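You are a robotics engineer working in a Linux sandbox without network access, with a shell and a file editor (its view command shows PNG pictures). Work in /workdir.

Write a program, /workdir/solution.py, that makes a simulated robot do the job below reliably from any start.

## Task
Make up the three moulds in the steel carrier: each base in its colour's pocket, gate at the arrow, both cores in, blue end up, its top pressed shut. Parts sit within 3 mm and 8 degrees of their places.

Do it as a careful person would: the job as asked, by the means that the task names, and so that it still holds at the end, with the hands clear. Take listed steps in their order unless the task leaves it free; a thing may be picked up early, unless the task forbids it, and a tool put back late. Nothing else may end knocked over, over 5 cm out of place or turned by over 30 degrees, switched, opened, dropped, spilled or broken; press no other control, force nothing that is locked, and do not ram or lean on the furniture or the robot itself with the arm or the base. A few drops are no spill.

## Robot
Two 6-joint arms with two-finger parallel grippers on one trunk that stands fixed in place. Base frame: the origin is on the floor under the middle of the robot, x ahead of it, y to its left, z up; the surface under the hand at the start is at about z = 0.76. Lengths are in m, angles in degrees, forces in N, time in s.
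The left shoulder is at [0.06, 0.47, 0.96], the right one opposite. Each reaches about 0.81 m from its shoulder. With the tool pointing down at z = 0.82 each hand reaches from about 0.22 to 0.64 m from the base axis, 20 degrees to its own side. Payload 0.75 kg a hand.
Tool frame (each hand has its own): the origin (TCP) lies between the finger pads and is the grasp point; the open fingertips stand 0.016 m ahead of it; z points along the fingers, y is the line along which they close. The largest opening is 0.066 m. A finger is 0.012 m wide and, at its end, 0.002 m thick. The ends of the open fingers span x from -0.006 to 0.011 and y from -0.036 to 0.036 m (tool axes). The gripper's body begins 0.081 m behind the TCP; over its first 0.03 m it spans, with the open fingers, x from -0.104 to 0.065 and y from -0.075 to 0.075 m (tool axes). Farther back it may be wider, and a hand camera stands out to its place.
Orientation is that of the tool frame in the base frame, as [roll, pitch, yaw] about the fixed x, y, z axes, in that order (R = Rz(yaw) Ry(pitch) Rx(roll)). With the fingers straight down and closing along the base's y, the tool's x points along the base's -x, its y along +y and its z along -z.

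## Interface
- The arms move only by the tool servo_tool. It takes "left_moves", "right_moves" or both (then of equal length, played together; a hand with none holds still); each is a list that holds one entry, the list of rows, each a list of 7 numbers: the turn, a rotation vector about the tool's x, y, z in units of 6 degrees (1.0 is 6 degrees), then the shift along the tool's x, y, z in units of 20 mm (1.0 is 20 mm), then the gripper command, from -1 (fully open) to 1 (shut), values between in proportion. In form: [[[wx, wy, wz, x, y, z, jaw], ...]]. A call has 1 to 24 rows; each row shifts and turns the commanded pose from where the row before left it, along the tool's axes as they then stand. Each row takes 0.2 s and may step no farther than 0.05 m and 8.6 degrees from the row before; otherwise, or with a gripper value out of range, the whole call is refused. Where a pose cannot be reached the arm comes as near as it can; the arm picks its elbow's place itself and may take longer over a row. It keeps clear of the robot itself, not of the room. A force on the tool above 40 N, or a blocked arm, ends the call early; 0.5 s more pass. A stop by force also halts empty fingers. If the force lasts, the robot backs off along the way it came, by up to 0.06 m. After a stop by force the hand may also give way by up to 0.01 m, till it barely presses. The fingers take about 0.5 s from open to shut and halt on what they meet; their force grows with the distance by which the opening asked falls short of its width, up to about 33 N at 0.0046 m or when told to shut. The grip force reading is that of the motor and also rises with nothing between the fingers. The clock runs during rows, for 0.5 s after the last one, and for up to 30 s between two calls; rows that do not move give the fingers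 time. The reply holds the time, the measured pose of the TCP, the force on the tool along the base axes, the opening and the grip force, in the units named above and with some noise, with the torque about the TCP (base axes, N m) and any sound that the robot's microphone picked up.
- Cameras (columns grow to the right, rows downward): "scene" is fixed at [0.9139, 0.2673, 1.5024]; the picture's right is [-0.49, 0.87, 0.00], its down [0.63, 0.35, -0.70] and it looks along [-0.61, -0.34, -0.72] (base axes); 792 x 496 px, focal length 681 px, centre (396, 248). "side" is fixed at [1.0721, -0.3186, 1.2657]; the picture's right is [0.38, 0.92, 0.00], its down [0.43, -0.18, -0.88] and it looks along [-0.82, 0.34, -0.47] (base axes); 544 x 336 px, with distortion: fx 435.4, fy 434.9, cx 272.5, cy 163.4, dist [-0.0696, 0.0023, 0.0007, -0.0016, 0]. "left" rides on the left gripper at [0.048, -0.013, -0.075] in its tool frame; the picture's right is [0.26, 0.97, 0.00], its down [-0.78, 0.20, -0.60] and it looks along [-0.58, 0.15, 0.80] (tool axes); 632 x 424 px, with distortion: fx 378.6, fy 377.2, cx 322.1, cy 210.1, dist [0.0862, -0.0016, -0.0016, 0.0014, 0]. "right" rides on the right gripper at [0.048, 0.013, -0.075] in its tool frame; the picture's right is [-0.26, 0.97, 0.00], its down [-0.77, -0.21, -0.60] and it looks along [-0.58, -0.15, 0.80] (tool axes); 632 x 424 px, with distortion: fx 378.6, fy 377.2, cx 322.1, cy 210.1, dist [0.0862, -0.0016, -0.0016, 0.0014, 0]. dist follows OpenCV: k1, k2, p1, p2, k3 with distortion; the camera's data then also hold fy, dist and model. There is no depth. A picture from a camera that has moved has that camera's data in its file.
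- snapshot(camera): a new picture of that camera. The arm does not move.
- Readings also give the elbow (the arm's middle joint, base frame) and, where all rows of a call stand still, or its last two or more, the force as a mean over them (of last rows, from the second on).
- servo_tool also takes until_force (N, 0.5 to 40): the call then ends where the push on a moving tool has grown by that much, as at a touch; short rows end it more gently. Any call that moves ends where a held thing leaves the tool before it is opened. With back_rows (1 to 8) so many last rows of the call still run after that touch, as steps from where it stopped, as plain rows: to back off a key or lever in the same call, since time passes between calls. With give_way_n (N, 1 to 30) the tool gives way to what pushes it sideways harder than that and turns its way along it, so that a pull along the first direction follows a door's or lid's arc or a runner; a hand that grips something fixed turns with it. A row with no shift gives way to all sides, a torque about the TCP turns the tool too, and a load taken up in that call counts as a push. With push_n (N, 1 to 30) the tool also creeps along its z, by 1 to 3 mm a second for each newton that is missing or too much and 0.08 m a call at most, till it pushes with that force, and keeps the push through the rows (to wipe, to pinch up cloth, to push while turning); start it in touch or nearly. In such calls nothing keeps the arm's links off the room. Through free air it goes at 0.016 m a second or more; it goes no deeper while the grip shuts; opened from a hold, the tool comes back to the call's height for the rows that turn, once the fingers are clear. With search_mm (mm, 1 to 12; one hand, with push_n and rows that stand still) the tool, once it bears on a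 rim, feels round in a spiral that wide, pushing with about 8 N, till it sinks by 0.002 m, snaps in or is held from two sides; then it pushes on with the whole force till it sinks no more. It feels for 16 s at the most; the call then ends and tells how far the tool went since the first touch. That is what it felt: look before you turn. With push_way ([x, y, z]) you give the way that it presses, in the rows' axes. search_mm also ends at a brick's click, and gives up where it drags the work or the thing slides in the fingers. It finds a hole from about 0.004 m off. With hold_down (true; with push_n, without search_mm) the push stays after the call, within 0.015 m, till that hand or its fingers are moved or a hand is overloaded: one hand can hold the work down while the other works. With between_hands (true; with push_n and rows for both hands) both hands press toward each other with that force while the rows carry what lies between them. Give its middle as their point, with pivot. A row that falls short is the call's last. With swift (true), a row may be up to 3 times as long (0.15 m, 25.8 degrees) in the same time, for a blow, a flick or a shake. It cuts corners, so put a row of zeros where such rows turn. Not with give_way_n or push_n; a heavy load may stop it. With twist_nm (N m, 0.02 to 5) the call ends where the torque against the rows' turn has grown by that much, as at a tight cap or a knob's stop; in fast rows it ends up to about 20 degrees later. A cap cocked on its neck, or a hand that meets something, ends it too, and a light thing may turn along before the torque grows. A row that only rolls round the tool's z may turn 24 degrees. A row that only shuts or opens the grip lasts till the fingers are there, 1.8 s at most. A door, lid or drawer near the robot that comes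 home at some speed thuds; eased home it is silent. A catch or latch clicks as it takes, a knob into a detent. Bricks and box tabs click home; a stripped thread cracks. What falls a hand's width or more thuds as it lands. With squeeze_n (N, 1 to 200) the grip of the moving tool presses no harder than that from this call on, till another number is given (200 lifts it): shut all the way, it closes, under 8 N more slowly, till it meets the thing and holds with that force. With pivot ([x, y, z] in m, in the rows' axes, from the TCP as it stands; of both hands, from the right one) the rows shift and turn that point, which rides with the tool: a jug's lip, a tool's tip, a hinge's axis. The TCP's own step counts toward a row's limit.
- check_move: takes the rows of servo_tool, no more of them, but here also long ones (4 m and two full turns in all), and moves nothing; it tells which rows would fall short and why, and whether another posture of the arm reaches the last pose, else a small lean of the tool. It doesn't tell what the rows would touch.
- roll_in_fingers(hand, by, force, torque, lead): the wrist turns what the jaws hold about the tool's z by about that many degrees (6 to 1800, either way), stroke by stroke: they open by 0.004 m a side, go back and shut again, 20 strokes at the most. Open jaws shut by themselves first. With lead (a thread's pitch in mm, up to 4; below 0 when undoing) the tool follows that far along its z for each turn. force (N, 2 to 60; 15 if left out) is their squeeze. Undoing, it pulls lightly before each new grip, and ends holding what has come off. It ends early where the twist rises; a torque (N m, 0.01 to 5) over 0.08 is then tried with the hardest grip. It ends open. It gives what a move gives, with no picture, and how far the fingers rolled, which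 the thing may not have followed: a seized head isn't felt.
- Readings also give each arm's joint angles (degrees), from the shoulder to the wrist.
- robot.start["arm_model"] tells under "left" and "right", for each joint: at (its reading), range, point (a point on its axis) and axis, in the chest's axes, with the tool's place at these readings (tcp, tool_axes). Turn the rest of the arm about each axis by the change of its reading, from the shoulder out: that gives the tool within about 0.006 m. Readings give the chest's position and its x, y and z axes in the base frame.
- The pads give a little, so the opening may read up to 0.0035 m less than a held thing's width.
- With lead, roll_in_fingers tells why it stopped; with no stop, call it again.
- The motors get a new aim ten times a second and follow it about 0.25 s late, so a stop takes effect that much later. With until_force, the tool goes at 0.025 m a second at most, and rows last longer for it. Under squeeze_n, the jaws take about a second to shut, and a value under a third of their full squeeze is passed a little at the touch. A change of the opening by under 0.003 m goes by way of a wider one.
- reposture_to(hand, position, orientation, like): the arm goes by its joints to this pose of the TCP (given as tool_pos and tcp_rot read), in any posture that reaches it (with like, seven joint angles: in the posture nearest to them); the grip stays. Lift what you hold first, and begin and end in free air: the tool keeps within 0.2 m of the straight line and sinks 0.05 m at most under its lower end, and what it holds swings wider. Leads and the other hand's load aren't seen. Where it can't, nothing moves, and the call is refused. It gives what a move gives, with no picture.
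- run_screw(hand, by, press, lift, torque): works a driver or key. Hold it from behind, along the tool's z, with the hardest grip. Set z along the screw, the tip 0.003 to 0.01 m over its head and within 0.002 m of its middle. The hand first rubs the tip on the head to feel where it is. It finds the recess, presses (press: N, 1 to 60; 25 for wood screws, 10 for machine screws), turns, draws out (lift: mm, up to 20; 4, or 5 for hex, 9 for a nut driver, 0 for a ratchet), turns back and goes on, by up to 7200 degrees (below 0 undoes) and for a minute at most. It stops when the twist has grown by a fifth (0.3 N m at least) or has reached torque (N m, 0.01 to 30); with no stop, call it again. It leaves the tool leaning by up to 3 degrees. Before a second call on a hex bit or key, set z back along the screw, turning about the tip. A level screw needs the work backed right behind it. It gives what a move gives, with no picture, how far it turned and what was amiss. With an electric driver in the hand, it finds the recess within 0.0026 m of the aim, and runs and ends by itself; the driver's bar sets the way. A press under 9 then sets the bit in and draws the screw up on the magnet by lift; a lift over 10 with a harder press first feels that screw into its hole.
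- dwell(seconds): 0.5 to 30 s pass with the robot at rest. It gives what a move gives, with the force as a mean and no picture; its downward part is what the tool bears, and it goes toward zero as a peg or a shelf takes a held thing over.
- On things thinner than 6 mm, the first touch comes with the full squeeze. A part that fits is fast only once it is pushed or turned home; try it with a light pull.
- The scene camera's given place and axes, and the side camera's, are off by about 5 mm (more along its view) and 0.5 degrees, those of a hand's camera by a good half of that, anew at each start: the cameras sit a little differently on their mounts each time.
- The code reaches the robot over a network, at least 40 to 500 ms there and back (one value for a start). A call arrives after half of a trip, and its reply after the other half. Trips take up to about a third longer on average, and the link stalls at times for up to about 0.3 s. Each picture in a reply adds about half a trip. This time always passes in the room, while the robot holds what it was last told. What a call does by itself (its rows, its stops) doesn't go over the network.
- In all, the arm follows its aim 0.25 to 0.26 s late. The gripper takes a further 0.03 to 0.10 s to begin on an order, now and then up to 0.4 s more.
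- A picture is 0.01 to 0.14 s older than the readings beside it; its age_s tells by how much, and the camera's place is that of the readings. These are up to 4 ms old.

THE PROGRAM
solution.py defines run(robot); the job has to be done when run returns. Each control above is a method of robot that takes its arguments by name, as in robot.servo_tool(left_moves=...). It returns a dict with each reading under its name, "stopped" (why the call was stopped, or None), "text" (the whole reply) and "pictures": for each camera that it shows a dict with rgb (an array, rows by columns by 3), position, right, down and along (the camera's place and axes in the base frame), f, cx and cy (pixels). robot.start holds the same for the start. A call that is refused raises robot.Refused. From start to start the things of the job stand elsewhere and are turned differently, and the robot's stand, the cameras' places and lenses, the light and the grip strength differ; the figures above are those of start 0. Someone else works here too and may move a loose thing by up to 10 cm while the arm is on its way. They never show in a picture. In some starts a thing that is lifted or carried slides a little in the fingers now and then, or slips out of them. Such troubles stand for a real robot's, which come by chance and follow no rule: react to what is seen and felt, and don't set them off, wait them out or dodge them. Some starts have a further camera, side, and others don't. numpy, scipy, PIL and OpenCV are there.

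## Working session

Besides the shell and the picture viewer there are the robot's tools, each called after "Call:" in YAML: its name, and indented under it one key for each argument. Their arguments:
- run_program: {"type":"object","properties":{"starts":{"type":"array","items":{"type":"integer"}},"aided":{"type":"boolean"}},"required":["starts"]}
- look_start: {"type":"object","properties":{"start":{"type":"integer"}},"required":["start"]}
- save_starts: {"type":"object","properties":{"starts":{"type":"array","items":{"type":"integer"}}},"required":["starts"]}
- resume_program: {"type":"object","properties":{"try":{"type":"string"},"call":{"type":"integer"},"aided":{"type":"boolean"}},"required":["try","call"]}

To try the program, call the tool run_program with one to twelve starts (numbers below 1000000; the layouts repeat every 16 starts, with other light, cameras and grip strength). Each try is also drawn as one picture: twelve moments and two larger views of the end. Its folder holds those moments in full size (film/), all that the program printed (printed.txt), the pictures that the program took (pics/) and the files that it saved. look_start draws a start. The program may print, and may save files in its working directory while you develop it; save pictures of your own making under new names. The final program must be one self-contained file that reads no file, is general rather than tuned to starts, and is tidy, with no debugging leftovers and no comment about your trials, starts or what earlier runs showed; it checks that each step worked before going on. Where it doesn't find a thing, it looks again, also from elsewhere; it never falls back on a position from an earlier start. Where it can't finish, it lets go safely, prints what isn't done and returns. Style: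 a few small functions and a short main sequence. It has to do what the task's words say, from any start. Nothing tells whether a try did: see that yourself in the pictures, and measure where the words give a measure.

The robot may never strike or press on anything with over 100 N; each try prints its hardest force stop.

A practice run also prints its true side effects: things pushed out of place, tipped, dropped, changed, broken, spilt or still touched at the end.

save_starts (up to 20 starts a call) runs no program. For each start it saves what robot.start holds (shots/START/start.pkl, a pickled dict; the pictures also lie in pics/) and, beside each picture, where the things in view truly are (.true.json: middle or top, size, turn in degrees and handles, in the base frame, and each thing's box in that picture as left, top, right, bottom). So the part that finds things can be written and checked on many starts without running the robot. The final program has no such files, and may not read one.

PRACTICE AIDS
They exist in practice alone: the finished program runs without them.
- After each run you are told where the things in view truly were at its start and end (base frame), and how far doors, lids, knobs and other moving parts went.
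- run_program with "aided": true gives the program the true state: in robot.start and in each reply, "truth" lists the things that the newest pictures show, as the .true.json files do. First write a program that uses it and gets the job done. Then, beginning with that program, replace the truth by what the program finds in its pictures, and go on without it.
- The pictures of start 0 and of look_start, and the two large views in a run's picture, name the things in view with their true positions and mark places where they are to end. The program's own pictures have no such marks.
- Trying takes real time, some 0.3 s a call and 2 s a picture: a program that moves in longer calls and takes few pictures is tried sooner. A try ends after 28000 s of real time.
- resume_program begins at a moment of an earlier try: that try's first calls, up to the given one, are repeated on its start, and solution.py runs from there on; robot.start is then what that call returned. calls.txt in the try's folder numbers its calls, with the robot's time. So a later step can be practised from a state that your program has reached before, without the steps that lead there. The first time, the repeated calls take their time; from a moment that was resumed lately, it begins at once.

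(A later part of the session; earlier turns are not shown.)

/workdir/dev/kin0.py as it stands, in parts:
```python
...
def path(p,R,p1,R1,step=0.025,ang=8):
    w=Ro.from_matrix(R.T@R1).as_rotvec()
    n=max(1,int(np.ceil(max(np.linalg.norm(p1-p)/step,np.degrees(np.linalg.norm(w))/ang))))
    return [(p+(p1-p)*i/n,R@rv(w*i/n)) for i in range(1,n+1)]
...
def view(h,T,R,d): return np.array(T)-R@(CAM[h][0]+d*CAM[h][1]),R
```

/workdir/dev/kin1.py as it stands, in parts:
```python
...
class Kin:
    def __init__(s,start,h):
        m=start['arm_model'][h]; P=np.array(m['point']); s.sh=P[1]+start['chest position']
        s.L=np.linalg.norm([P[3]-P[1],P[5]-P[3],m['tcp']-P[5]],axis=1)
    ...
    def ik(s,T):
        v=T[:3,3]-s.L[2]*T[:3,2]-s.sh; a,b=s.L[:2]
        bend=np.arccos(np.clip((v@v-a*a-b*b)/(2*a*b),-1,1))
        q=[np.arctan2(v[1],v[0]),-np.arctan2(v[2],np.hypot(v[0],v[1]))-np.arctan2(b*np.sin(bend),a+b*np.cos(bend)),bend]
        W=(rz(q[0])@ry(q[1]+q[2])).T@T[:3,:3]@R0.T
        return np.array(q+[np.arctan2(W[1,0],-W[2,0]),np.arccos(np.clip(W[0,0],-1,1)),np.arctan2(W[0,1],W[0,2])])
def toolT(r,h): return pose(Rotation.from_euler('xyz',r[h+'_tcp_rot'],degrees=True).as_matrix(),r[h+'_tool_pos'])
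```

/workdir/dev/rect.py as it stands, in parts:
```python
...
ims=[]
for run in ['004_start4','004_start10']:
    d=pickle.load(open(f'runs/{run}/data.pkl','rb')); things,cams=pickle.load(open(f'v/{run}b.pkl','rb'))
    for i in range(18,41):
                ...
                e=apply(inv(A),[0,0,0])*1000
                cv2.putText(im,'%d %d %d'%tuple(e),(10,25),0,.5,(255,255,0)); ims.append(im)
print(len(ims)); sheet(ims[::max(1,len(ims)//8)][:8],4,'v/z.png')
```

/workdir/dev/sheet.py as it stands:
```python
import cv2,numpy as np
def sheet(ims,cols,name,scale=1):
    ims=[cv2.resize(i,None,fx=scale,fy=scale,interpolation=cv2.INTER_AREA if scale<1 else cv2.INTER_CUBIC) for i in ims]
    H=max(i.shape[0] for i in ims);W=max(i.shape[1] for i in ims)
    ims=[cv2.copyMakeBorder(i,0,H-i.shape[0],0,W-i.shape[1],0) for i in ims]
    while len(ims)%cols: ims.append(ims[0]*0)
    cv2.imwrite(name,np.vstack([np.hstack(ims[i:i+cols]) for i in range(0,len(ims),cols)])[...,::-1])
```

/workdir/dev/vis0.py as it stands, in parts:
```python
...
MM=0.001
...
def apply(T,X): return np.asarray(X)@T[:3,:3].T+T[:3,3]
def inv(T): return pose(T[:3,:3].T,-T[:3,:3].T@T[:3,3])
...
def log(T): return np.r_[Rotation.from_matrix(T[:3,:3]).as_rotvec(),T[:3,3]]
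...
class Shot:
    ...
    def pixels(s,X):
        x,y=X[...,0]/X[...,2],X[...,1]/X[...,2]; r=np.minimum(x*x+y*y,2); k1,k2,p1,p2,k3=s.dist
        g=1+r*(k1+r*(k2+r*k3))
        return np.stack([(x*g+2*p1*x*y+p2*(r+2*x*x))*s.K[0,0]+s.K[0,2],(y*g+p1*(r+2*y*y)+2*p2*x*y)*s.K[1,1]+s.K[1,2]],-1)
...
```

View /workdir/v/z.png

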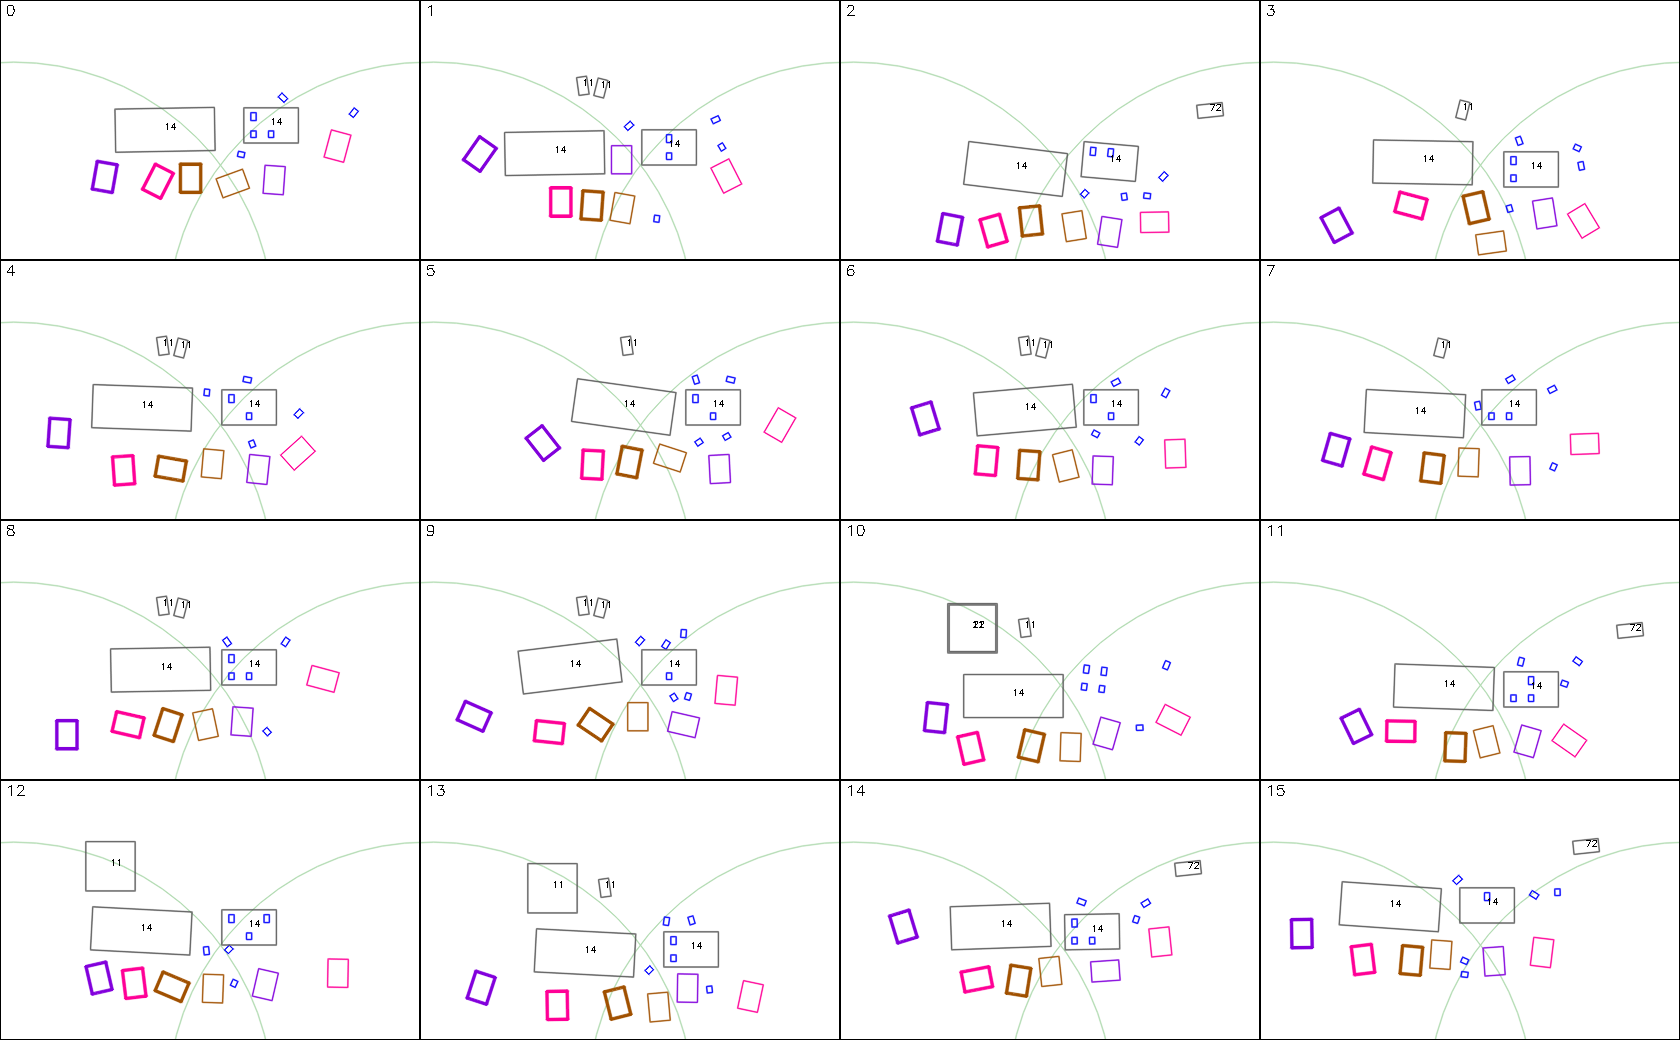

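```bash
cd /workdir; cat > dev/fr2.py <<'E'
import sys;sys.path.insert(0,'/workdir/dev')
from kin1 import *
import glob
from scipy.optimize import least_squares
np.set_printoptions(precision=2,suppress=True,linewidth=200)
st=pickle.load(open('shots/0/start.pkl','rb'))
print({k:(np.round(v,3).tolist()) for k,v in st['arm_model']['left'].items()})
print({k:(np.round(v,3).tolist()) for k,v in st['arm_model']['right'].items() if k in('at','axis','range')})
for f in sorted(glob.glob('runs/005_*/log.pkl')):
    L=pickle.load(open(f,'rb')); s=int(f.split('start')[1].split('/')[0])%16
    st=pickle.load(open(f'shots/{s}/start.pkl','rb'))
    for h in('left','right'):
        K=Kin(st,h); q=np.degrees([K.ik(toolT(r,h)) for _,_,r in L]); a=np.array([r[h+'_joint angles'] for _,_,r in L])[:,[0,1,3,4,5,6]]
        sg=np.sign([np.corrcoef(q[:,j],a[:,j])[0,1] for j in range(6)]); d=q-sg*a
        if s==0 or f.endswith('x'): print(h,sg,d.mean(0),d.std(0))
        qa=sg*a+d.mean(0); clock=np.array([r['clock'] for _,_,r in L]); out=[]
        lever=np.cos(np.radians(qa[:,1]))*.306+np.cos(np.radians(qa[:,1]+qa[:,2]))*.3
        for j in range(6):
            lv=lever if j==1 else np.cos(np.radians(qa[:,1]+qa[:,2])); lv=lv-(0.5 if j==1 else 0.8)
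            def res(x):
                R=[]
                for i in range(1,len(L)):
                    C=np.degrees(np.r_[L[i-1][1][h][-1:],L[i][1][h]][:,j]); n=len(C)-1; t=np.arange(-0.2,0.2*n+0.5,0.05)
                    c=np.interp(t-0.15,np.arange(n+1)*.2,C)+x[0]+x[1]*lv[i]; v=qa[i-1,j]; db=x[2]+x[3]*lv[i]
                    for u in c:
                        e=u-v; k=min(max(e,-db),db); v+=k*0.05*x[4]+(e-k)*x[5]
                    R.append(v-qa[i,j])
                return np.r_[R,x[1]*.01,x[3]*.02,(x[4]-.1)*.2,(x[5]-.4)*.2]
            r=least_squares(res,[0,0,.3,0,.1,.4]); out.append(np.r_[r.x,r.fun.std()])
        print(f[5:17],h,' | '.join(' '.join('%.2f'%v for v in o) for o in (out[1],out[2]))); print('      ',[' '.join('%.2f'%o[k] for k in(0,2,4,6)) for o in (out[0],out[3],out[4],out[5])])
E
python3 dev/fr2.py
```

```text
Traceback (most recent call last):
  File "/workdir/dev/fr2.py", line 7, in <module>
    print({k:(np.round(v,3).tolist()) for k,v in st['arm_model']['left'].items()})
              ~~~~~~~~^^^^^
numpy._core._exceptions._UFuncOutputCastingError: Cannot cast ufunc 'multiply' output from dtype('float64') to dtype('bool') with casting rule 'same_kind'
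```

```bash
cd /workdir; sed -i "s/^print({k:(np.round(v,3).tolist()) for k,v in st\['arm_model'\]\['left'\].items()})/print(st['arm_model']['left'])/; s/^print({k:(np.round(v,3).tolist()) for k,v in st\['arm_model'\]\['right'\].*/print(st['arm_model']['right']['axis'],st['arm_model']['right']['at'],st['arm_model']['right']['range'])/" dev/fr2.py; python3 dev/fr2.py
```

```text
{'at': [60.03, 13.23, 0.0, 70.14, 0.1, 97.37, 59.96], 'range': [[-175.0, 175.0], [-104.0, 70.0], [0.0, 0.0], [2.0, 178.0], [-175.0, 175.0], [-105.0, 126.0], [-175.0, 175.0]], 'point': [[0.06, 0.47, -0.0481], [0.06, 0.47, 0.0], [0.06, 0.47, 0.0], [0.1233, 0.3603, 0.2784], [0.2225, 0.1882, 0.3015], [0.2721, 0.1021, 0.313], [0.2713, 0.1032, 0.2083]], 'axis': [[0.0, 0.0, -1.0], [0.8663, 0.4995, 0.0], [0.0, 0.0, 0.0], [0.8663, 0.4995, 0.0], [-0.4962, 0.8605, -0.1154], [0.8664, 0.4993, -0.0017], [0.008, -0.0105, 0.9999]], 'slides': [False, False, False, False, False, False, False], 'tcp': [0.2706, 0.1042, 0.1133], 'tool_axes': [[-1.0, 0.0006, 0.0072], [0.0007, 0.9999, 0.0105], [-0.0072, 0.0105, -0.9999]]}
[[0.0, 0.0, 1.0], [-0.7763, 0.6304, 0.0], [0.0, 0.0, 0.0], [-0.7763, 0.6304, 0.0], [0.6296, 0.7753, 0.0498], [-0.7763, 0.6304, 0.0014], [-0.0069, -0.0063, -1.0]] [50.92, 11.72, 0.0, 75.42, 0.08, 93.38, 50.83] [[-175.0, 175.0], [-104.0, 70.0], [0.0, 0.0], [2.0, 178.0], [-175.0, 175.0], [-105.0, 126.0], [-175.0, 175.0]]
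left [-1.  1.  1. -1.  1. -1.] [  0.01 -78.8  -11.2    0.04  -0.04  -0.05] [0.04 0.04 0.05 0.04 0.04 0.05]
005_start0/l left 1.40 3.49 1.24 1.67 0.15 0.46 0.15 | 0.22 1.31 0.55 0.04 0.36 0.69 0.22
       ['-0.12 0.08 0.26 0.09', '0.12 0.13 0.01 0.07', '0.17 0.43 1.00 0.22', '-0.10 0.11 0.10 0.11']
right [1. 1. 1. 1. 1. 1.] [  0.01 -78.77 -11.27  -0.03  -0.01   0.06] [0.03 0.03 0.06 0.04 0.05 0.05]
005_start0/l right 1.44 3.05 1.21 2.04 -0.01 0.29 0.17 | 0.37 -0.35 0.40 2.46 0.96 0.34 0.18
       ['0.09 0.14 0.35 0.08', '-0.01 0.12 -0.06 0.08', '-0.10 0.12 -0.28 0.20', '0.09 0.55 0.57 0.12']
005_start10/ left 1.45 3.73 0.98 0.88 -0.12 0.28 0.14 | 0.21 0.90 0.43 0.15 0.17 0.38 0.21
       ['-0.03 0.15 -0.30 0.08', '0.06 0.28 0.03 0.07', '0.13 0.46 0.45 0.17', '0.04 0.23 0.17 0.13']
005_start10/ right 1.45 3.89 1.02 1.12 -0.03 0.29 0.13 | 0.38 -0.62 0.55 1.09 0.72 0.35 0.17
       ['0.09 0.08 -0.09 0.09', '-0.05 0.42 0.49 0.08', '-0.08 0.13 0.80 0.20', '0.05 0.41 0.65 0.15']
005_start11/ left 1.36 3.31 1.12 1.80 -0.05 0.30 0.11 | 0.38 1.02 0.61 0.29 0.80 0.38 0.17
       ['0.02 0.27 0.50 0.08', '0.00 0.31 0.15 0.06', '0.06 0.08 0.29 0.18', '-0.04 0.13 0.10 0.14']
005_start11/ right 1.47 3.12 1.04 1.40 -0.04 0.27 0.15 | 0.28 -0.03 0.53 0.67 0.95 0.33 0.22
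       ['0.03 0.11 0.36 0.07', '0.07 0.06 0.10 0.09', '-0.07 0.28 0.32 0.19', '0.14 -0.02 0.68 0.13']
005_start4/l left 1.52 4.10 1.22 1.88 -0.05 0.30 0.15 | 0.30 -0.62 0.40 1.50 0.65 0.32 0.19
       ['-0.00 0.22 -0.12 0.05', '0.02 0.23 0.46 0.07', '0.17 0.19 0.33 0.19', '-0.04 0.14 0.27 0.11']
005_start4/l right 1.46 3.14 1.19 2.02 0.01 0.31 0.12 | 0.24 0.22 0.67 2.20 1.46 0.72 0.14
       ['0.05 0.15 0.18 0.07', '0.16 0.15 -0.11 0.10', '0.05 0.19 0.66 0.19', '-0.06 0.21 0.34 0.13']
005_start5/l left 1.50 4.00 1.10 1.30 -0.04 0.30 0.15 | 0.32 -0.78 0.63 0.61 1.12 0.45 0.24
       ['-0.04 0.25 0.23 0.08', '0.13 0.12 0.04 0.07', '-0.01 0.32 0.66 0.21', '-0.06 0.30 0.46 0.13']
005_start5/l right 1.50 3.29 1.23 1.29 -0.02 0.32 0.13 | 0.14 0.87 0.38 0.42 -0.08 0.36 0.19
       ['0.07 0.29 0.47 0.07', '-0.07 0.03 0.14 0.06', '0.22 0.33 0.44 0.15', '0.13 0.30 0.23 0.13']
005_start9/l left 1.45 3.76 1.07 1.36 -0.03 0.32 0.14 | 0.24 0.93 0.42 1.00 0.21 0.46 0.20
       ['-0.04 0.04 0.33 0.07', '0.13 0.20 0.27 0.06', '0.12 0.31 0.43 0.19', '-0.15 -0.03 -0.19 0.12']
005_start9/l right 1.51 3.46 1.08 1.50 -0.09 0.36 0.16 | 0.18 0.69 0.39 0.64 0.68 0.64 0.19
       ['0.02 0.09 0.37 0.08', '0.03 0.43 0.40 0.06', '-0.03 0.21 -0.16 0.19', '-0.07 0.14 0.75 0.15']
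```

```bash
cd /workdir; python3 dev/ae2.py | grep -E "j\+t|joint"; cat > dev/band.py <<'E'
import sys;sys.path.insert(0,'/workdir/dev')
from vis0 import *
import pickle
from sheet import sheet
ims=[]
for run in ['004_start4','004_start10']:
    d=pickle.load(open(f'runs/{run}/data.pkl','rb')); things,cams=pickle.load(open(f'v/{run}b.pkl','rb'))
    for i in range(47,56,2):
        s=Shot(d['pics'][i])
        for t in things:
            if t['kind'] not in('broad','narrow'): continue
            A=inv(cams[i])@t['T']; c=apply(A,[0,0,.016]); px=s.pixels(c); e=apply(inv(A),[0,0,0])*1000
            if c[2]<0.17 and 70<px[0]<560 and 60<px[1]<260 and abs(e[:2]).max()>55:
                k=8; us,zs=np.meshgrid((np.arange(28*k)+.5)/k-14,36-(np.arange(40*k)+.5)/k); hy=9 if t['kind']=='broad' else 7.4
                X=np.stack([us*0+5.8*np.sign(e[0]),us,zs],-1) if abs(e[0])>abs(e[1]) else np.stack([us,us*0+hy*np.sign(e[1]),zs],-1)
                q=s.pixels(apply(A,X*MM)).astype(np.float32); im=cv2.remap(s.rgb,q[...,0],q[...,1],cv2.INTER_CUBIC)
                for v in range(0,36,5): cv2.line(im,(0,(36-v)*k),(40,(36-v)*k),(0,255,0))
                cv2.putText(im,t['kind']+' %d %d %d'%tuple(e),(10,15),0,.45,(255,255,0)); ims.append(im)
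print(len(ims)); sheet(ims[::max(1,len(ims)//6)][:6],6,'v/z.png')
E
python3 dev/band.py
```

```text
10 left joint [0.08 0.1  0.08 0.44 0.36 0.3 ] [-0.45 -0.02  0.05  0.71  0.2   1.49]
10 left j+t [0.07 0.09 0.07 0.37 0.33 0.29] [-0.49  0.06 -0.09  0.75  0.32  0.44  0.04 -0.1  -1.    0.34  0.2   0.04]
10 left j+t+c [0.07 0.08 0.07 0.34 0.34 0.28] [-0.49 -0.04 -0.23  0.74  0.41  0.44  0.05 -0.08 -1.    0.39  0.1   0.63 -0.    0.05  0.12  0.65  0.31  0.01]
10 right joint [0.16 0.22 0.12 1.01 0.7  0.47] [-1.14 -1.02  0.96  3.67 -0.88  0.24]
10 right j+t [0.12 0.21 0.11 0.85 0.52 0.48] [-1.08 -0.86  0.73  3.53 -0.77  0.13 -0.16 -0.08  0.29  1.02 -0.31 -0.35]
10 right j+t+c [0.11 0.24 0.11 0.34 0.4  0.42] [-1.08 -0.59 -0.25  3.53 -0.99  0.12 -0.17 -0.    0.28  0.93 -0.21 -0.57  0.   -0.43  1.53  0.63  0.23  0.  ]
4 left joint [0.08 0.09 0.05 0.27 0.23 0.24] [ 0.79 -0.09  0.42 -1.71 -0.99 -1.85]
4 left j+t [0.07 0.06 0.05 0.23 0.18 0.23] [ 0.74 -0.1   0.36 -1.65 -0.86 -0.59 -0.02 -0.12  1.33  0.06 -0.22  0.32]
4 left j+t+c [0.06 0.06 0.04 0.23 0.17 0.23] [ 0.75 -0.08  0.36 -1.66 -0.85 -0.59 -0.01 -0.12  1.33  0.06 -0.22  0.37  0.   -0.03 -0.   -0.17  0.3   0.  ]
4 right joint [0.2  0.22 0.1  0.76 2.12 0.44] [ 1.32 -0.85  1.87 -1.03 -4.18  5.82]
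4 right j+t [0.23 0.14 0.08 0.55 1.87 0.8 ] [ 1.19 -1.06  1.71 -0.89 -3.75  1.72  0.11 -0.16  3.87  0.6   0.98  2.17]
4 right j+t+c [0.25 0.15 0.08 0.81 1.14 0.3 ] [ 1.2  -1.02 -0.02 -0.92 -4.11  1.73  0.1   0.03  3.9   0.52  0.95  2.66  0.   -0.34  2.55  0.22  0.26  0.  ]
9
```

View /workdir/v/z.png

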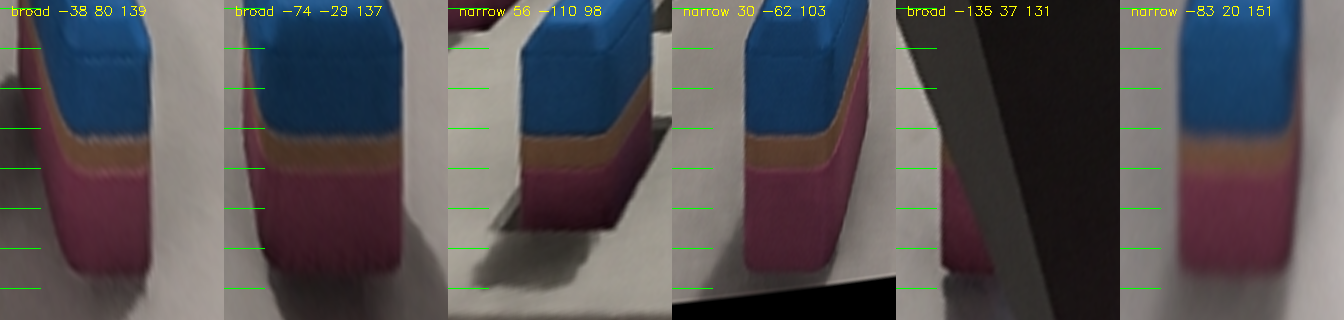

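```bash
mkdir -p /workdir/src && cd /workdir/src && cat > 1_geometry.py <<'E'
"""Make up the three moulds in the steel carrier: bases, then cores, then tops, pressed shut.

The parts are found by fitting their shapes to the edges in the hand cameras' pictures. A first
survey also calibrates the arms. Each round of the main loop then plans one pick and place from
what was last seen, by way of a bare spot on the table where one grip cannot do it all.
Lengths are in metres and angles in radians; poses are 4 x 4 matrices in the base frame.
"""
from dataclasses import dataclass, replace
from functools import cache
from itertools import product

import cv2
import numpy as np
from numpy.linalg import inv, norm
from scipy.optimize import least_squares
from scipy.spatial.transform import Rotation

MM, DEG = 0.001, np.pi / 180
TABLE = 0.76


# ---------------------------------------------------------------- poses

def pose(R, p=(0, 0, 0)):
    T = np.zeros(np.broadcast_shapes(np.shape(R)[:-2], np.shape(p)[:-1]) + (4, 4))
    T[..., :3, :3], T[..., :3, 3], T[..., 3, 3] = R, p, 1
    return T


def shift(x=0.0, y=0.0, z=0.0):
    return pose(np.eye(3), np.stack(np.broadcast_arrays(x, y, z), -1))


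def turn(axis, angle):
    return pose(Rotation.from_rotvec(np.multiply.outer(angle, np.eye(3)["xyz".index(axis)])).as_matrix())


def exp(step):
    """The pose of a step: a rotation vector followed by a shift."""
    return pose(cv2.Rodrigues(np.array(step[:3], float))[0], step[3:])


def log(T):
    return np.concatenate([Rotation.from_matrix(T[..., :3, :3]).as_rotvec(), T[..., :3, 3]], -1)


def apply(T, points):
    return np.asarray(points) @ np.swapaxes(T[..., :3, :3], -1, -2) + T[..., :3, 3][..., None, :]


def apart(A, B):
    """The distance and the angle between two poses."""
    step = log(inv(A) @ B)
    return norm(step[3:]), norm(step[:3])


def spread(tilt, yaw, across, height):
    """How far a pose may be off, from degrees and millimetres."""
    return np.array([tilt * DEG, tilt * DEG, yaw * DEG, across * MM, across * MM, height * MM])


E
cat > 2_things.py <<'E'
# ---------------------------------------------------------------- the things and their shapes

POCKETS = {"pink": -74 * MM, "brown": 0.0, "purple": 74 * MM}
CORES = ("broad", "narrow")
SIZE = {"carrier": (226, 98, 14), "base": (45.8, 63.8, 26), "top": (45.8, 63.8, 20),
        "broad": (11.5, 18, 32), "narrow": (11.5, 14.7, 32)}
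SEAT_ON_BASE = {"broad": shift(0, 6 * MM, 7 * MM), "narrow": shift(0, -15 * MM, 7 * MM),
                "top": shift(0, 0, 26 * MM)}
STAND_FLOOR, STAND_TOP = 5 * MM, 14 * MM
FACES = [turn(axis, angle * DEG) for axis, angle in
         (("x", 0), ("x", 90), ("x", -90), ("y", 90), ("y", -90), ("x", 180))]


@dataclass(eq=False)
class Thing:
    """Its own frame has the origin in the middle of its underside and y toward the gate."""
    kind: str
    colour: str
    T: np.ndarray
    seen_from: float = TABLE - 0.05     # below this height it is hidden, as in the core stand
    holder: object = None               # the thing that it is seated in
    score: float = 0.0
    weight: np.ndarray = None           # what the last picture told about its pose

    @property
    def size(self):
        return np.array(SIZE[self.kind]) * MM

    @property
    def middle(self):
        return self.T[:3, 3] + self.T[:3, 2] * self.size[2] / 2

    def corners(self):
        return apply(self.T, np.array(list(product((-0.5, 0.5), (-0.5, 0.5), (0, 1)))) * self.size)


def resting(kind, x, y, yaw, face=FACES[0], floor=TABLE):
    """The pose of a thing that rests on one of its faces, with its middle above x, y."""
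    size = np.array(SIZE[kind]) * MM
    height = abs(face[2, :3]) @ size / 2
    return shift(x, y, floor + height) @ turn("z", yaw) @ face @ shift(z=-size[2] / 2)


def plate(x, width, y0, y1, z):
    return np.array([[x + side * width / 2, y, z] for side in (-1, 1) for y in (y0, y1)])


def rounded(kind, levels, radius=2.2):
    """Points on a block with round corners; each level is a height and an inset, in mm."""
    half, points = np.array(SIZE[kind][:2]) / 2, []
    for (z, inset), signs, angle in product(levels, product((-1, 1), repeat=2), np.arange(4) * 30 * DEG):
        bend = max(radius - inset, 0.3 * radius)
        points.append([*signs * (half - inset - bend + bend * np.array([np.cos(angle), np.sin(angle)])), z])
    return np.array(points)


@cache
def patches(kind, colour):
    """A thing's convex patches of one paint each, as points in its own frame."""
    if kind == "carrier":
        found = []
        for paint, x in POCKETS.items():
            x /= MM
            arrow = np.array([[x, 32.7, 14], [x + 9, 46, 14], [x - 9, 46, 14]])
            found += [(plate(x, 40, -46.6, -40.6, 14), paint), (plate(x, 39.8, -33.1, 24.8, 6), paint),
                      (arrow, "dark")]
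    elif kind in CORES:
        found = [(rounded(kind, [(0, 1.8), (1.8, 0), (15, 0)]), "pink"),
                 (rounded(kind, [(19.1, 0), (28.9, 0), (32, 2)]), "blue")]
    else:
        edge = [(0, 2.15), (0.29, 1.08), (1.08, 0.29), (2.15, 0)]
        found = [(rounded(kind, edge + [(SIZE[kind][2] - z, inset) for z, inset in edge]), colour)]
        if kind == "top":
            around = np.arange(12) * 30 * DEG
            found.append((np.c_[4.2 * np.cos(around), 16.9 + 4.2 * np.sin(around), np.full(12, 20)], "yellow"))
    return [(points * MM, paint) for points, paint in found]


@cache
def solids(kind):
    """The boxes of a thing that block the view, as lowest and highest corners."""
    if kind == "carrier":
        boxes = [[(x0, -49, 0), (x1, 49, 14)] for x0, x1 in ((-113, -97.6), (-50.4, -23.6), (23.6, 50.4), (97.6, 113))]
        boxes += [[(-113, -49, 0), (113, -36.6, 14)], [(-113, 28.6, 0), (113, 49, 14)]]
    else:
        x, y, z = SIZE[kind]
        boxes = [[(-x / 2, -y / 2, 0), (x / 2, y / 2, 30 if kind in CORES else z)]]
    return np.array(boxes) * MM


def finger(opening, side):
    """The corners of a finger's wedge, in the tool frame."""
    wedge = np.array([[-1.8, 0, 16.4], [8.1, 0, 16.5], [8.1, 1.7, 16.5],
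                      [19.4, 26.6, -40], [-22.1, 5.6, -40], [15.1, 5, -40]]) * MM
    return (wedge + [0, opening / 2, 0]) * [1, side, 1]


E
cat > 3_vision.py <<'E'
# ---------------------------------------------------------------- pictures

PAINTS = {"pink": (305, 350, 0.19), "brown": (6, 29, 0.22), "purple": (250, 292, 0.16),
          "blue": (203, 220, 0.33), "yellow": (30, 50, 0.38)}      # range of hue, least saturation
LAYERS = [*PAINTS, "dark", "red-green", "green-blue", "light"]
DARK, LIGHT = LAYERS.index("dark"), LAYERS.index("light")


def camera_of(picture):
    axes = np.array([picture["right"], picture["down"], picture["along"]]).T
    return pose(Rotation.from_matrix(axes).as_matrix(), picture["position"])


def split_paints(rgb):
    """The picture in LAYERS, with its bright grey parts taken for white."""
    rgb = rgb.astype(np.float32)
    few = rgb[::3, ::3].reshape(-1, 3)
    grey = few.mean(1)
    white = (few.max(1) < 250) & (grey > 0.55 * np.percentile(grey, 90)) & (np.ptp(few, axis=1) < 0.25 * grey)
    r, g, b = cv2.split(cv2.GaussianBlur(rgb, (0, 0), 0.6) / (np.median(few[white] if white.any() else few, 0) + 1))
    u, v, light = r - (g + b) / 2, 0.866 * (g - b), (r + g + b) / 3
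    chroma, hue = cv2.cartToPolar(u, v, angleInDegrees=True)
    saturation = chroma / (np.maximum(np.maximum(r, g), b) + 0.05)
    paints = [np.clip(np.minimum(hue - low, high - hue) / 6 + 0.5, 0, 1) * np.clip((saturation - least) / 0.08 + 0.5, 0, 1)
              for low, high, least in PAINTS.values()]
    return np.array(paints + [-np.log(light + 0.05), u, v, light], np.float32)


class Shot:
    """A hand camera's picture, the pose that it was taken from and what the fingers hide of it."""

    def __init__(self, picture, camera, tool, opening):
        self.picture, self.layers = picture, split_paints(picture["rgb"])
        self.focal = np.array([picture["f"], picture.get("fy", picture["f"])])
        self.centre = np.array([picture["cx"], picture["cy"]])
        self.lens = np.array(picture.get("dist", np.zeros(5)), float)
        self.view, self.eye, self.tool = inv(camera), camera[:3, 3], tool
        hand = []
        for side in (-1, 1):
            wedge = finger(opening, side)
            root = [[x * MM, side * (y * MM + opening / 2), z * MM]
                    for (x, z), y in product(((23, -43), (26, -50), (14, -42), (-20, -55)), (4, 26))]
            hand += [np.r_[wedge[:3], 1.15 * wedge[3:] - 0.15 * wedge[[2, 0, 1]]], root]
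        self.blind = self.cover([apply(tool, points) for points in hand], 5)
        self.blind[:4] = self.blind[-4:] = self.blind[:, :4] = self.blind[:, -4:] = True

    def project(self, points):
        local = apply(self.view, points)
        x, y = (local[..., :2] / np.maximum(local[..., 2:], 0.005)).T
        k1, k2, p1, p2, k3 = self.lens
        r = np.minimum(x * x + y * y, 2)
        gain = 1 + r * (k1 + r * (k2 + r * k3))
        bent = [x * gain + 2 * p1 * x * y + p2 * (r + 2 * x * x), y * gain + p1 * (r + 2 * y * y) + 2 * p2 * x * y]
        return np.array(bent).T * self.focal + self.centre

    def on_level(self, pixels, z):
        """Where the rays through these pixels meet the level z, as x and y."""
        rays = cv2.undistortPoints(((pixels - self.centre) / self.focal)[:, None], np.eye(3), self.lens)[:, 0]
        rays = np.c_[rays, np.ones(len(rays))] @ self.view[:3, :3]
        return self.eye[:2] + rays[:, :2] * (z - self.eye[2]) / np.minimum(rays[:, 2:], -0.05)

    def border(self, points, pitch=4):
        """Evenly spaced points on the outline of a convex shape, and its direction there."""
        local = apply(self.view, points)
        if local[:, 2].min() < 0.01:
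            return np.zeros((2, 0, 3))
        flat = (local[:, :2] / local[:, 2:] * self.focal).astype(np.float32)
        first = cv2.convexHull(flat, returnPoints=False)[:, 0]
        second = np.roll(first, -1)
        lengths = norm(flat[second] - flat[first], axis=1)
        ends = np.cumsum(lengths)
        steps = np.arange(pitch / 2, ends[-1], max(pitch, ends[-1] / 400))
        side = np.searchsorted(ends, steps)
        along = (points[second] - points[first])[side]
        return points[second][side] - along * ((ends[side] - steps) / lengths[side])[:, None], along

    def cover(self, shapes, margin):
        """The pixels that these convex shapes cover."""
        mask = np.zeros(self.layers.shape[1:], np.uint8)
        for points in shapes:
            outline = self.border(points)[0]
            if len(outline) > 2:
                cv2.fillPoly(mask, [np.int32(self.project(outline))], 1)
        return cv2.dilate(mask, np.ones((2 * margin + 1,) * 2, np.uint8)) > 0

    def within(self, mask, pixels):
        column, row = np.clip(pixels + 0.5, 0, np.array(mask.shape[::-1]) - 1).astype(int).T
        return mask[row, column]

    def read(self, layer, pixels):
        """Values of a layer, or of one layer for each row of pixels."""
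        _, rows, columns = self.layers.shape
        u = np.clip(pixels[..., 0], 0, columns - 1)
        v = np.clip(pixels[..., 1], 0, rows - 1) + np.reshape(layer, (-1, 1)) * rows
        return cv2.remap(self.layers.reshape(-1, columns), *np.float32(np.broadcast_arrays(u, v)), cv2.INTER_LINEAR)

    def edges(self, layer, pixels, normals, reach):
        """How far out along each normal the paint ends, and whether it does so within reach."""
        steps = np.arange(-reach - 2, reach + 3)
        values = self.read(layer, pixels[:, None] + normals[:, None] * steps[:, None])
        fall = 0.5 * (values[:, :-4] - values[:, 4:]) + 0.7 * (values[:, 1:-3] - values[:, 3:-1])
        best = np.argmax(np.minimum(fall, 1.3) * (1 - 0.4 * (steps[2:-2] / reach) ** 2) + 0.02 * fall, 1)
        found = fall[np.arange(len(best)), best] > np.where(layer == DARK, 0.35, 0.55)
        offset, use = steps[2:-2][best].astype(float), np.where((layer == DARK)[:, None], [0, 0, 1], [1, 1, 0])
        for _ in range(2):
            across = pixels[:, None] + normals[:, None] * (offset[:, None] + np.linspace(-2.5, 2.5, 11))[..., None]
            tint = np.stack([self.read(k, across) for k in range(DARK + 1, LIGHT + 1)], -1) * use[:, None]
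            tint -= tint[:, -2:].mean(1, keepdims=True)
            inner = tint[:, :2].mean(1, keepdims=True)
            share = (tint * inner).sum(2) / ((inner ** 2).sum(2) + 1e-6)
            offset += np.clip(np.clip(share[:, 1:-1], -0.2, 1.2).sum(1) / 2 - 2.25, -1, 1)
        return offset, found


def hidden_by(thing, eye, points, margin):
    """Which of the points the thing hides from the eye."""
    local = apply(inv(thing.T), np.r_[[eye], points])
    rays = local[0] - local[1:] + 1e-12
    crossings = ((solids(thing.kind) + [[-margin], [margin]])[:, :, None] - local[1:]) / rays
    enter, leave = crossings.min(1).max(2), crossings.max(1).min(2)
    return ((leave > np.maximum(enter, 0)) & (enter < 1)).any(0)


def outlines(shot, group, scene):
    """Visible points on the paint borders of a group of things, and the share that is visible."""
    parts = []
    for index, thing in enumerate(group):
        for points, paint in patches(thing.kind, thing.colour):
            points, along = shot.border(apply(thing.T, points))
            parts.append(np.c_[points, along, np.tile([LAYERS.index(paint), index, thing.seen_from], (len(points), 1))])
    parts = np.concatenate(parts)
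    total = len(parts)
    parts = parts[~shot.within(shot.blind, shot.project(parts[:, :3])) & (parts[:, 2] > parts[:, 8])]
    for index, thing in enumerate([*group, *scene]):
        if len(parts) and norm(parts[:, :3] - thing.middle, axis=1).min() < norm(thing.size) / 2 + 0.07:
            for own in {*(parts[:, 7] == index)}:
                behind = hidden_by(thing, shot.eye, parts[:, :3], -1.2 * MM if own else 0.7 * MM)
                parts = parts[~(behind & ((parts[:, 7] == index) == own))]
    return parts[:, :3], parts[:, 3:6], parts[:, 6].astype(int), len(parts) / max(total, 1)


def align(shot, borders, frame, doubt, reaches):
    """The rigid move that lays model borders on the picture's edges.

    borders(move) gives them; doubt is the move's likely size in the given frame. Also returns the
    share of the border that matches and the weight of that evidence.
    """
    step, move, back = np.zeros(6), np.eye(4), inv(frame)
    for reach in reaches:
        points, along, layer = borders(move)
        if len(points) < 8:
            return np.eye(4), 0.0, np.zeros((6, 6))
        pixels = shot.project(points)
        normals = (shot.project(points + along / 1000) - pixels)[:, ::-1] * [1, -1]
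        normals /= norm(normals, axis=1, keepdims=True) + 1e-12
        offset, found = shot.edges(layer, pixels, normals, reach)
        edges, unmoved = pixels + normals * offset[:, None], apply(inv(move), points)
        found &= ~shot.within(shot.blind, edges)
        for _ in range(3):
            points = apply(move, unmoved)
            local = apply(shot.view, points)
            miss = ((edges - shot.project(points)) * normals).sum(1)
            slope = np.c_[normals, -(normals * local[:, :2]).sum(1) / local[:, 2]] * shot.focal[0] / local[:, 2:]
            slope = slope @ shot.view[:3, :3] @ frame[:3, :3]
            slope = np.c_[np.cross(apply(back, points) - step[3:], slope), slope]
            trusted = slope.T * found / (1 + (3 * miss / reach) ** 2)
            step += np.linalg.solve(trusted @ slope + np.diag(doubt ** -2.0), trusted @ miss - step / doubt ** 2)
            move = frame @ exp(step) @ back
    return move, np.mean(found / (1 + (miss / 1.2) ** 4)), trusted @ slope


def fit(shot, group, scene, doubt, frame=None, reaches=(16, 8, 4, 3)):
    """A copy of the group's first thing where the picture shows the group, moved as one body."""
    def borders(move):
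        return outlines(shot, [replace(thing, T=move @ thing.T) for thing in group], scene)[:3]

    lead = group[0]
    move, score, weight = align(shot, borders, shift(*lead.T[:3, 3]) if frame is None else frame, doubt, reaches)
    return replace(lead, T=move @ lead.T, score=score, weight=weight)


def fit_fingers(shot, opening):
    """The tool's pose as the dark wedges of the fingers show it, and how well they match."""
    def borders(move):
        tool = move @ shot.tool
        points, along = np.concatenate([shot.border(apply(tool, finger(opening, side))) for side in (-1, 1)], 1)
        free = apply(inv(tool), points)[:, 2] > -22 * MM
        return points[free], along[free], np.full(free.sum(), DARK)

    move, score, _ = align(shot, borders, shot.tool, spread(0.3, 0.3, 2.5, 3), (25, 20, 12, 8, 4, 3))
    return move @ shot.tool, score


def marks(shot, thing):
    """How well a thing's upper face shows its marks, from 0 to 1: holes and ring, dot or blue tip."""
    if thing.kind == "carrier" or apply(inv(thing.T), [shot.eye])[0, 2] < thing.size[2] + 0.02:
        return 0.4
    x, y = np.mgrid[-18:19, -28:29].reshape(2, -1)
    if thing.kind != "base":
        spot = np.hypot(x, y - 17 * (thing.kind == "top")) < 3
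        x, y = x[spot], y[spot]
    pixels = shot.project(apply(thing.T, np.c_[x * MM, y * MM, np.full(len(x), thing.size[2])]))
    clear = ~shot.within(shot.blind, pixels)
    if clear.mean() < 0.6:
        return 0.3
    values = shot.read(LAYERS.index({"base": "dark", "top": "yellow"}.get(thing.kind, "blue")), pixels[None])[0]
    if thing.kind != "base":
        return values[clear].mean()
    recess = (abs(x) < 7) & (y > -23.5) & (y < 16) | (abs(np.hypot(x, y - 7.5) - 12.2) < 1)
    return np.nan_to_num(np.corrcoef(values[clear], recess[clear])[0, 1])


def blobs(shot, paint, taken):
    """The pixels of each patch of a paint outside the mask taken."""
    mask = cv2.morphologyEx(np.uint8((shot.layers[LAYERS.index(paint)] > 0.5) & ~taken), cv2.MORPH_OPEN, np.ones((3, 3)))
    contours = cv2.findContours(mask, cv2.RETR_EXTERNAL, cv2.CHAIN_APPROX_SIMPLE)[0]
    return [contour[:, 0].astype(float) for contour in contours if cv2.contourArea(contour) > 60]


def footprint(shot, blob, z):
    """Middle, heading and area of the rectangle round a blob that is taken to lie at the level z."""
    (x, y), sides, angle = cv2.minAreaRect(np.float32(shot.on_level(blob, z) / MM))
    return x * MM, y * MM, angle * DEG, sides[0] * sides[1]


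def guesses(shot, paint, blob, upright):
    """The things, upright or fallen, that a blob of paint could belong to."""
    if paint == "blue":
        x, y, yaw, area = footprint(shot, blob, TABLE + (28 if upright else 8) * MM)
        if not 100 < area < 900:
            return
        for kind, eighth in product(CORES, range(4 if upright else 8)):
            heading = yaw + eighth * 45 * DEG
            if upright:
                yield Thing(kind, paint, resting(kind, x, y, heading))
                yield Thing(kind, paint, resting(kind, x, y, heading, floor=TABLE + STAND_FLOOR), TABLE + STAND_TOP + MM)
            else:
                for face in FACES[1], FACES[3]:
                    yield Thing(kind, paint, resting(kind, x, y, heading, face) @ shift(z=-9.5 * MM))
        return
    x, y, yaw, area = footprint(shot, blob, TABLE + 12 * MM)
    if 1200 < area < 8000:
        for heading in yaw + np.arange(4) * 90 * DEG:
            for kind, face in product(("base", "top"), FACES[:1] if upright else FACES[1:]):
                yield Thing(kind, paint, resting(kind, x, y, heading, face))
            if upright:
                floor = shift(*footprint(shot, blob, TABLE + 6 * MM)[:2], TABLE) @ turn("z", heading)
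                yield Thing("carrier", "steel", floor @ shift(-POCKETS[paint], 4 * MM))


def best_of(shot, candidates, scene, doubt):
    """The candidate that fits the picture best, or None if none fits well and is well in view."""
    rough = sorted((fit(shot, [thing], scene, doubt, reaches=(14, 7)) for thing in candidates),
                   key=lambda thing: -thing.score - 0.3 * marks(shot, thing))
    fine = [fit(shot, [thing], scene, doubt, reaches=(6, 3, 3)) for thing in rough[:6]]
    fine = [thing for thing in fine if thing.score > 0.65 and marks(shot, thing) > 0.35
            and outlines(shot, [thing], scene)[3] > 0.45]
    return max(fine, key=lambda thing: thing.score + 0.3 * marks(shot, thing), default=None)


def silhouettes(shot, things, margin):
    return shot.cover([apply(thing.T, points) for thing in things for points, _ in patches(thing.kind, thing.colour)]
                      + [thing.corners() for thing in things if thing.kind in CORES], margin)


def discover(shot, known, paints, doubt, fallen=True):
    """The things on the table that the picture shows besides the known ones."""
    found = []
    for upright, paint in product((True, False)[:1 + fallen], paints):
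        for blob in blobs(shot, paint, silhouettes(shot, known + found, 3) | shot.blind):
            x, y = shot.on_level(blob, TABLE).mean(0)
            if 0.15 < x < 0.72 and abs(y) < 0.55 and shot.within(silhouettes(shot, found, 3), blob).mean() < 0.5:
                thing = best_of(shot, guesses(shot, paint, blob, upright), known + found, doubt)
                found += [thing] if thing else []
    return found


E
cat > /workdir/dev/dbg.py <<'E'
import numpy as np,cv2,sys,glob,types
def load(parts='1_ 2_ 3_ 4_ 5_ 6_ 7_'.split()):
    m=types.ModuleType('sol'); sys.modules['sol']=m
    for f in sorted(glob.glob('/workdir/src/*.py')):
        if f.split('/')[-1][:2] in parts: exec(compile(open(f).read(),f,'exec'),m.__dict__)
    return m
def overlay(S,shot,things,k=1.5,blind=True):
    im=cv2.resize(shot.picture['rgb'],None,fx=k,fy=k,interpolation=cv2.INTER_CUBIC)
    if blind: cv2.drawContours(im,[np.int32(c*k) for c in cv2.findContours(np.uint8(~shot.blind),cv2.RETR_LIST,cv2.CHAIN_APPROX_SIMPLE)[0]],-1,(90,90,0),1)
    for t in things:
        X,_,_,vis=S.outlines(shot,[t],[u for u in things if u is not t])
        if not len(X): continue
        px=(shot.project(X)+.5)*k-.5
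        for p in px: cv2.circle(im,tuple(np.int32(p*16)),12,(0,255,0),-1,cv2.LINE_AA,4)
        cv2.putText(im,'%s %.2f'%(t.kind[:2],t.score),tuple(np.int32(px.mean(0))),0,.45,(255,255,0),1,cv2.LINE_AA)
    return im
def truth_things(S,tr):
    out=[]
    for t in tr:
        n=t['name'].split(); kind={'carrier':'carrier','base':'base','top':'top'}.get(n[-1]) or (n[0] if n[-1]=='core' else None)
        if kind: out.append((kind,n[0],np.array(t['centre']),t.get('yaw'),t.get('tilt')))
    return out
def compare(S,t,TT):
    c=[u for u in TT]; u=min(c,key=lambda u:np.linalg.norm(u[2]-t.middle)+0.03*((u[0] in S.CORES)!=(t.kind in S.CORES)))
    yaw=np.degrees(np.arctan2(t.T[1,0],t.T[0,0])); per=180 if t.kind in S.CORES else 360; dy=(yaw-(u[3] or 0)+per/2)%per-per/2
    tilt=np.degrees(np.arccos(np.clip(t.T[2,2],-1,1)))
    return u,(t.middle-u[2])*1000,dy,tilt
E
cat > /workdir/dev/t1.py <<'E'
import sys;sys.path.insert(0,'/workdir/dev')
import dbg,pickle,time,json,numpy as np
from sheet import sheet
S=dbg.load(); np.set_printoptions(precision=1,suppress=True,linewidth=200)
ims=[];bad=0;n=0;t0=time.time()
for s in range(16):
    st=pickle.load(open(f'shots/{s}/start.pkl','rb')); tr=[]
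    for c in('scene','left','right','side'):
        try: tr+=json.load(open(f'shots/{s}/pics/000_{c}.true.json'))['things']
        except FileNotFoundError: pass
    TT=dbg.truth_things(S,tr)
    for h in('left','right'):
        p=st['pictures'][h]; tool=S.pose(S.Rotation.from_euler('xyz',st[h+'_tcp_rot'],degrees=True).as_matrix(),st[h+'_tool_pos'])
        shot=S.Shot(p,S.camera_of(p),tool,0.066); T,sc=S.fit_fingers(shot,st[h+'_gripper_width']); shot=S.Shot(p,S.camera_of(p),T,0.066)
        F=S.discover(shot,[],list(S.POCKETS),S.spread(4,20,20,20),False)
        print(s,h,'%.2f'%sc,S.log(S.inv(tool)@T)[3:]*1000,end=' ')
        for t in F:
            u=[u for u in TT if u[0]==t.kind and (u[1]==t.colour or t.kind=='carrier')]
            if not u: print('?',t.kind,t.colour,end=' '); continue
            u,d,dy,tilt=dbg.compare(S,t,u); print('%s%s %.2f/%.2f d%.0f y%.0f;'%(t.kind[:2],t.colour[:2],t.score,S.marks(shot,t),np.linalg.norm(d),dy),end=' ')
        print(); ims.append(dbg.overlay(S,shot,F))
print(time.time()-t0); sheet([ims[i] for i in(0,1,8,9)],2,'v/z.png',0.8)
E
cd /workdir; python3 dev/t1.py
```

```text
0 left 0.27 [ 2.4 -4.5 -1.2] cast 0.84/0.40 d41 y-5; bapi 1.00/0.81 d30 y-4; babr 0.99/0.81 d29 y-5; tobr 1.00/1.00 d29 y-5; bapu 1.00/0.80 d35 y-4; 
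0 right 0.52 [ 4.6  0.3 -1.5] topi 0.99/0.65 d20 y2; tobr 1.00/1.00 d22 y1; topu 1.00/0.94 d21 y1; 
1 left 0.42 [ 1.7  4.8 10.5] cast 0.98/0.40 d16 y7; 
1 right 0.00 [ 0.  0. -0.] topi 1.00/0.78 d5 y-3; 
2 left 0.56 [ 1.5 -0.4  3.5] cast 0.96/0.40 d6 y-0; bapu 1.00/0.83 d6 y1; 
2 right 0.33 [-0.2  2.2  5.9] 
3 left 0.17 [3.5 3.3 0. ] cast 0.96/0.40 d19 y1; bapi 1.00/0.82 d19 y-0; babr 0.98/0.82 d21 y-0; bapu 0.99/0.89 d19 y-0; 
3 right 0.67 [ 0.6 -2.4  4.2] 
4 left 0.19 [ 4.2 -5.3  5.2] cast 0.94/0.40 d8 y3; bapu 1.00/0.82 d17 y3; 
4 right 0.04 [-6.2 -3.4  9.2] topi 0.99/0.98 d20 y4; 
5 left 0.08 [2.6 6.5 3.4] cast 0.96/0.40 d19 y-4; bapi 1.00/0.78 d22 y-4; bapu 1.00/0.83 d31 y-4; 
5 right 0.19 [-1.8  2.4  0.1] topi 0.98/0.91 d24 y-5; 
6 left 0.35 [ 3.2 -2.7 -3.3] cast 0.94/0.40 d8 y2; bapi 1.00/0.81 d8 y1; 
6 right 0.26 [-2.8 -1.   4.5] topi 1.00/0.86 d19 y2; 
7 left 0.24 [-0.4  3.5 -1.4] cast 0.95/0.40 d9 y0; bapi 0.98/0.82 d8 y0; bapu 1.00/0.76 d9 y-0; 
7 right 0.52 [-0.2  0.1  7.8] topi 1.00/0.92 d15 y-2; 
8 left 0.06 [2.2 2.9 0.1] cast 0.97/0.40 d24 y-2; bapi 1.00/0.83 d18 y-2; bapu 1.00/0.83 d19 y-2; 
8 right 0.24 [-1.  -3.3 -1.2] topi 1.00/0.79 d13 y2; tobr 1.00/1.00 d9 y3; topu 1.00/0.99 d7 y3; 
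9 left 0.08 [-1.6  5.9 18.4] cast 0.95/0.40 d24 y-3; 
9 right 0.11 [-1.2 -0.7  7.1] topi 1.00/0.63 d22 y1; tobr 0.98/1.00 d21 y2; topu 1.00/0.91 d20 y2; 
10 left 0.19 [1.8 2.7 1.5] 
10 right 0.20 [ 2.6  7.3 -5.2] topi 0.98/0.93 d22 y2; 
11 left 0.01 [1.1 0.9 1. ] cast 0.96/0.40 d6 y1; bapu 0.99/0.84 d6 y1; 
11 right 0.47 [ 4.4  1.1 -1.3] 
12 left 0.43 [1.1 2.1 1.2] cast 0.94/0.40 d34 y0; bapu 0.99/0.81 d33 y-0; 
12 right 0.02 [-4.4 -3.6 -2.9] topi 0.89/0.78 d24 y3; tobr 0.99/1.00 d17 y3; topu 0.99/0.89 d17 y3; 
13 left 0.19 [-0.2  1.5  0.4] cast 0.98/0.40 d17 y1; bapu 1.00/0.84 d16 y1; 
13 right 0.23 [-1.1 -1.8 -0.1] topi 1.00/0.90 d21 y6; topu 1.00/0.95 d8 y6; 
14 left 0.48 [1.4 2.5 0.2] cast 0.82/0.40 d22 y-0; bapi 1.00/0.77 d21 y0; tobr 1.00/1.00 d19 y-0; babr 1.00/0.80 d20 y0; topu 0.98/0.97 d19 y1; 
14 right 0.26 [0.4 2.4 1.7] topi 1.00/0.97 d14 y-4; 
15 left 0.14 [ 5.   3.  -5.1] cast 0.86/0.40 d22 y1; bapi 0.99/0.82 d20 y1; babr 0.99/0.80 d22 y0; tobr 1.00/1.00 d24 y1; topu 1.00/0.95 d27 y1; 
15 right 0.21 [-2.  -3.5 -0.4] topi 1.00/1.00 d12 y2; 
16.047163248062134
```

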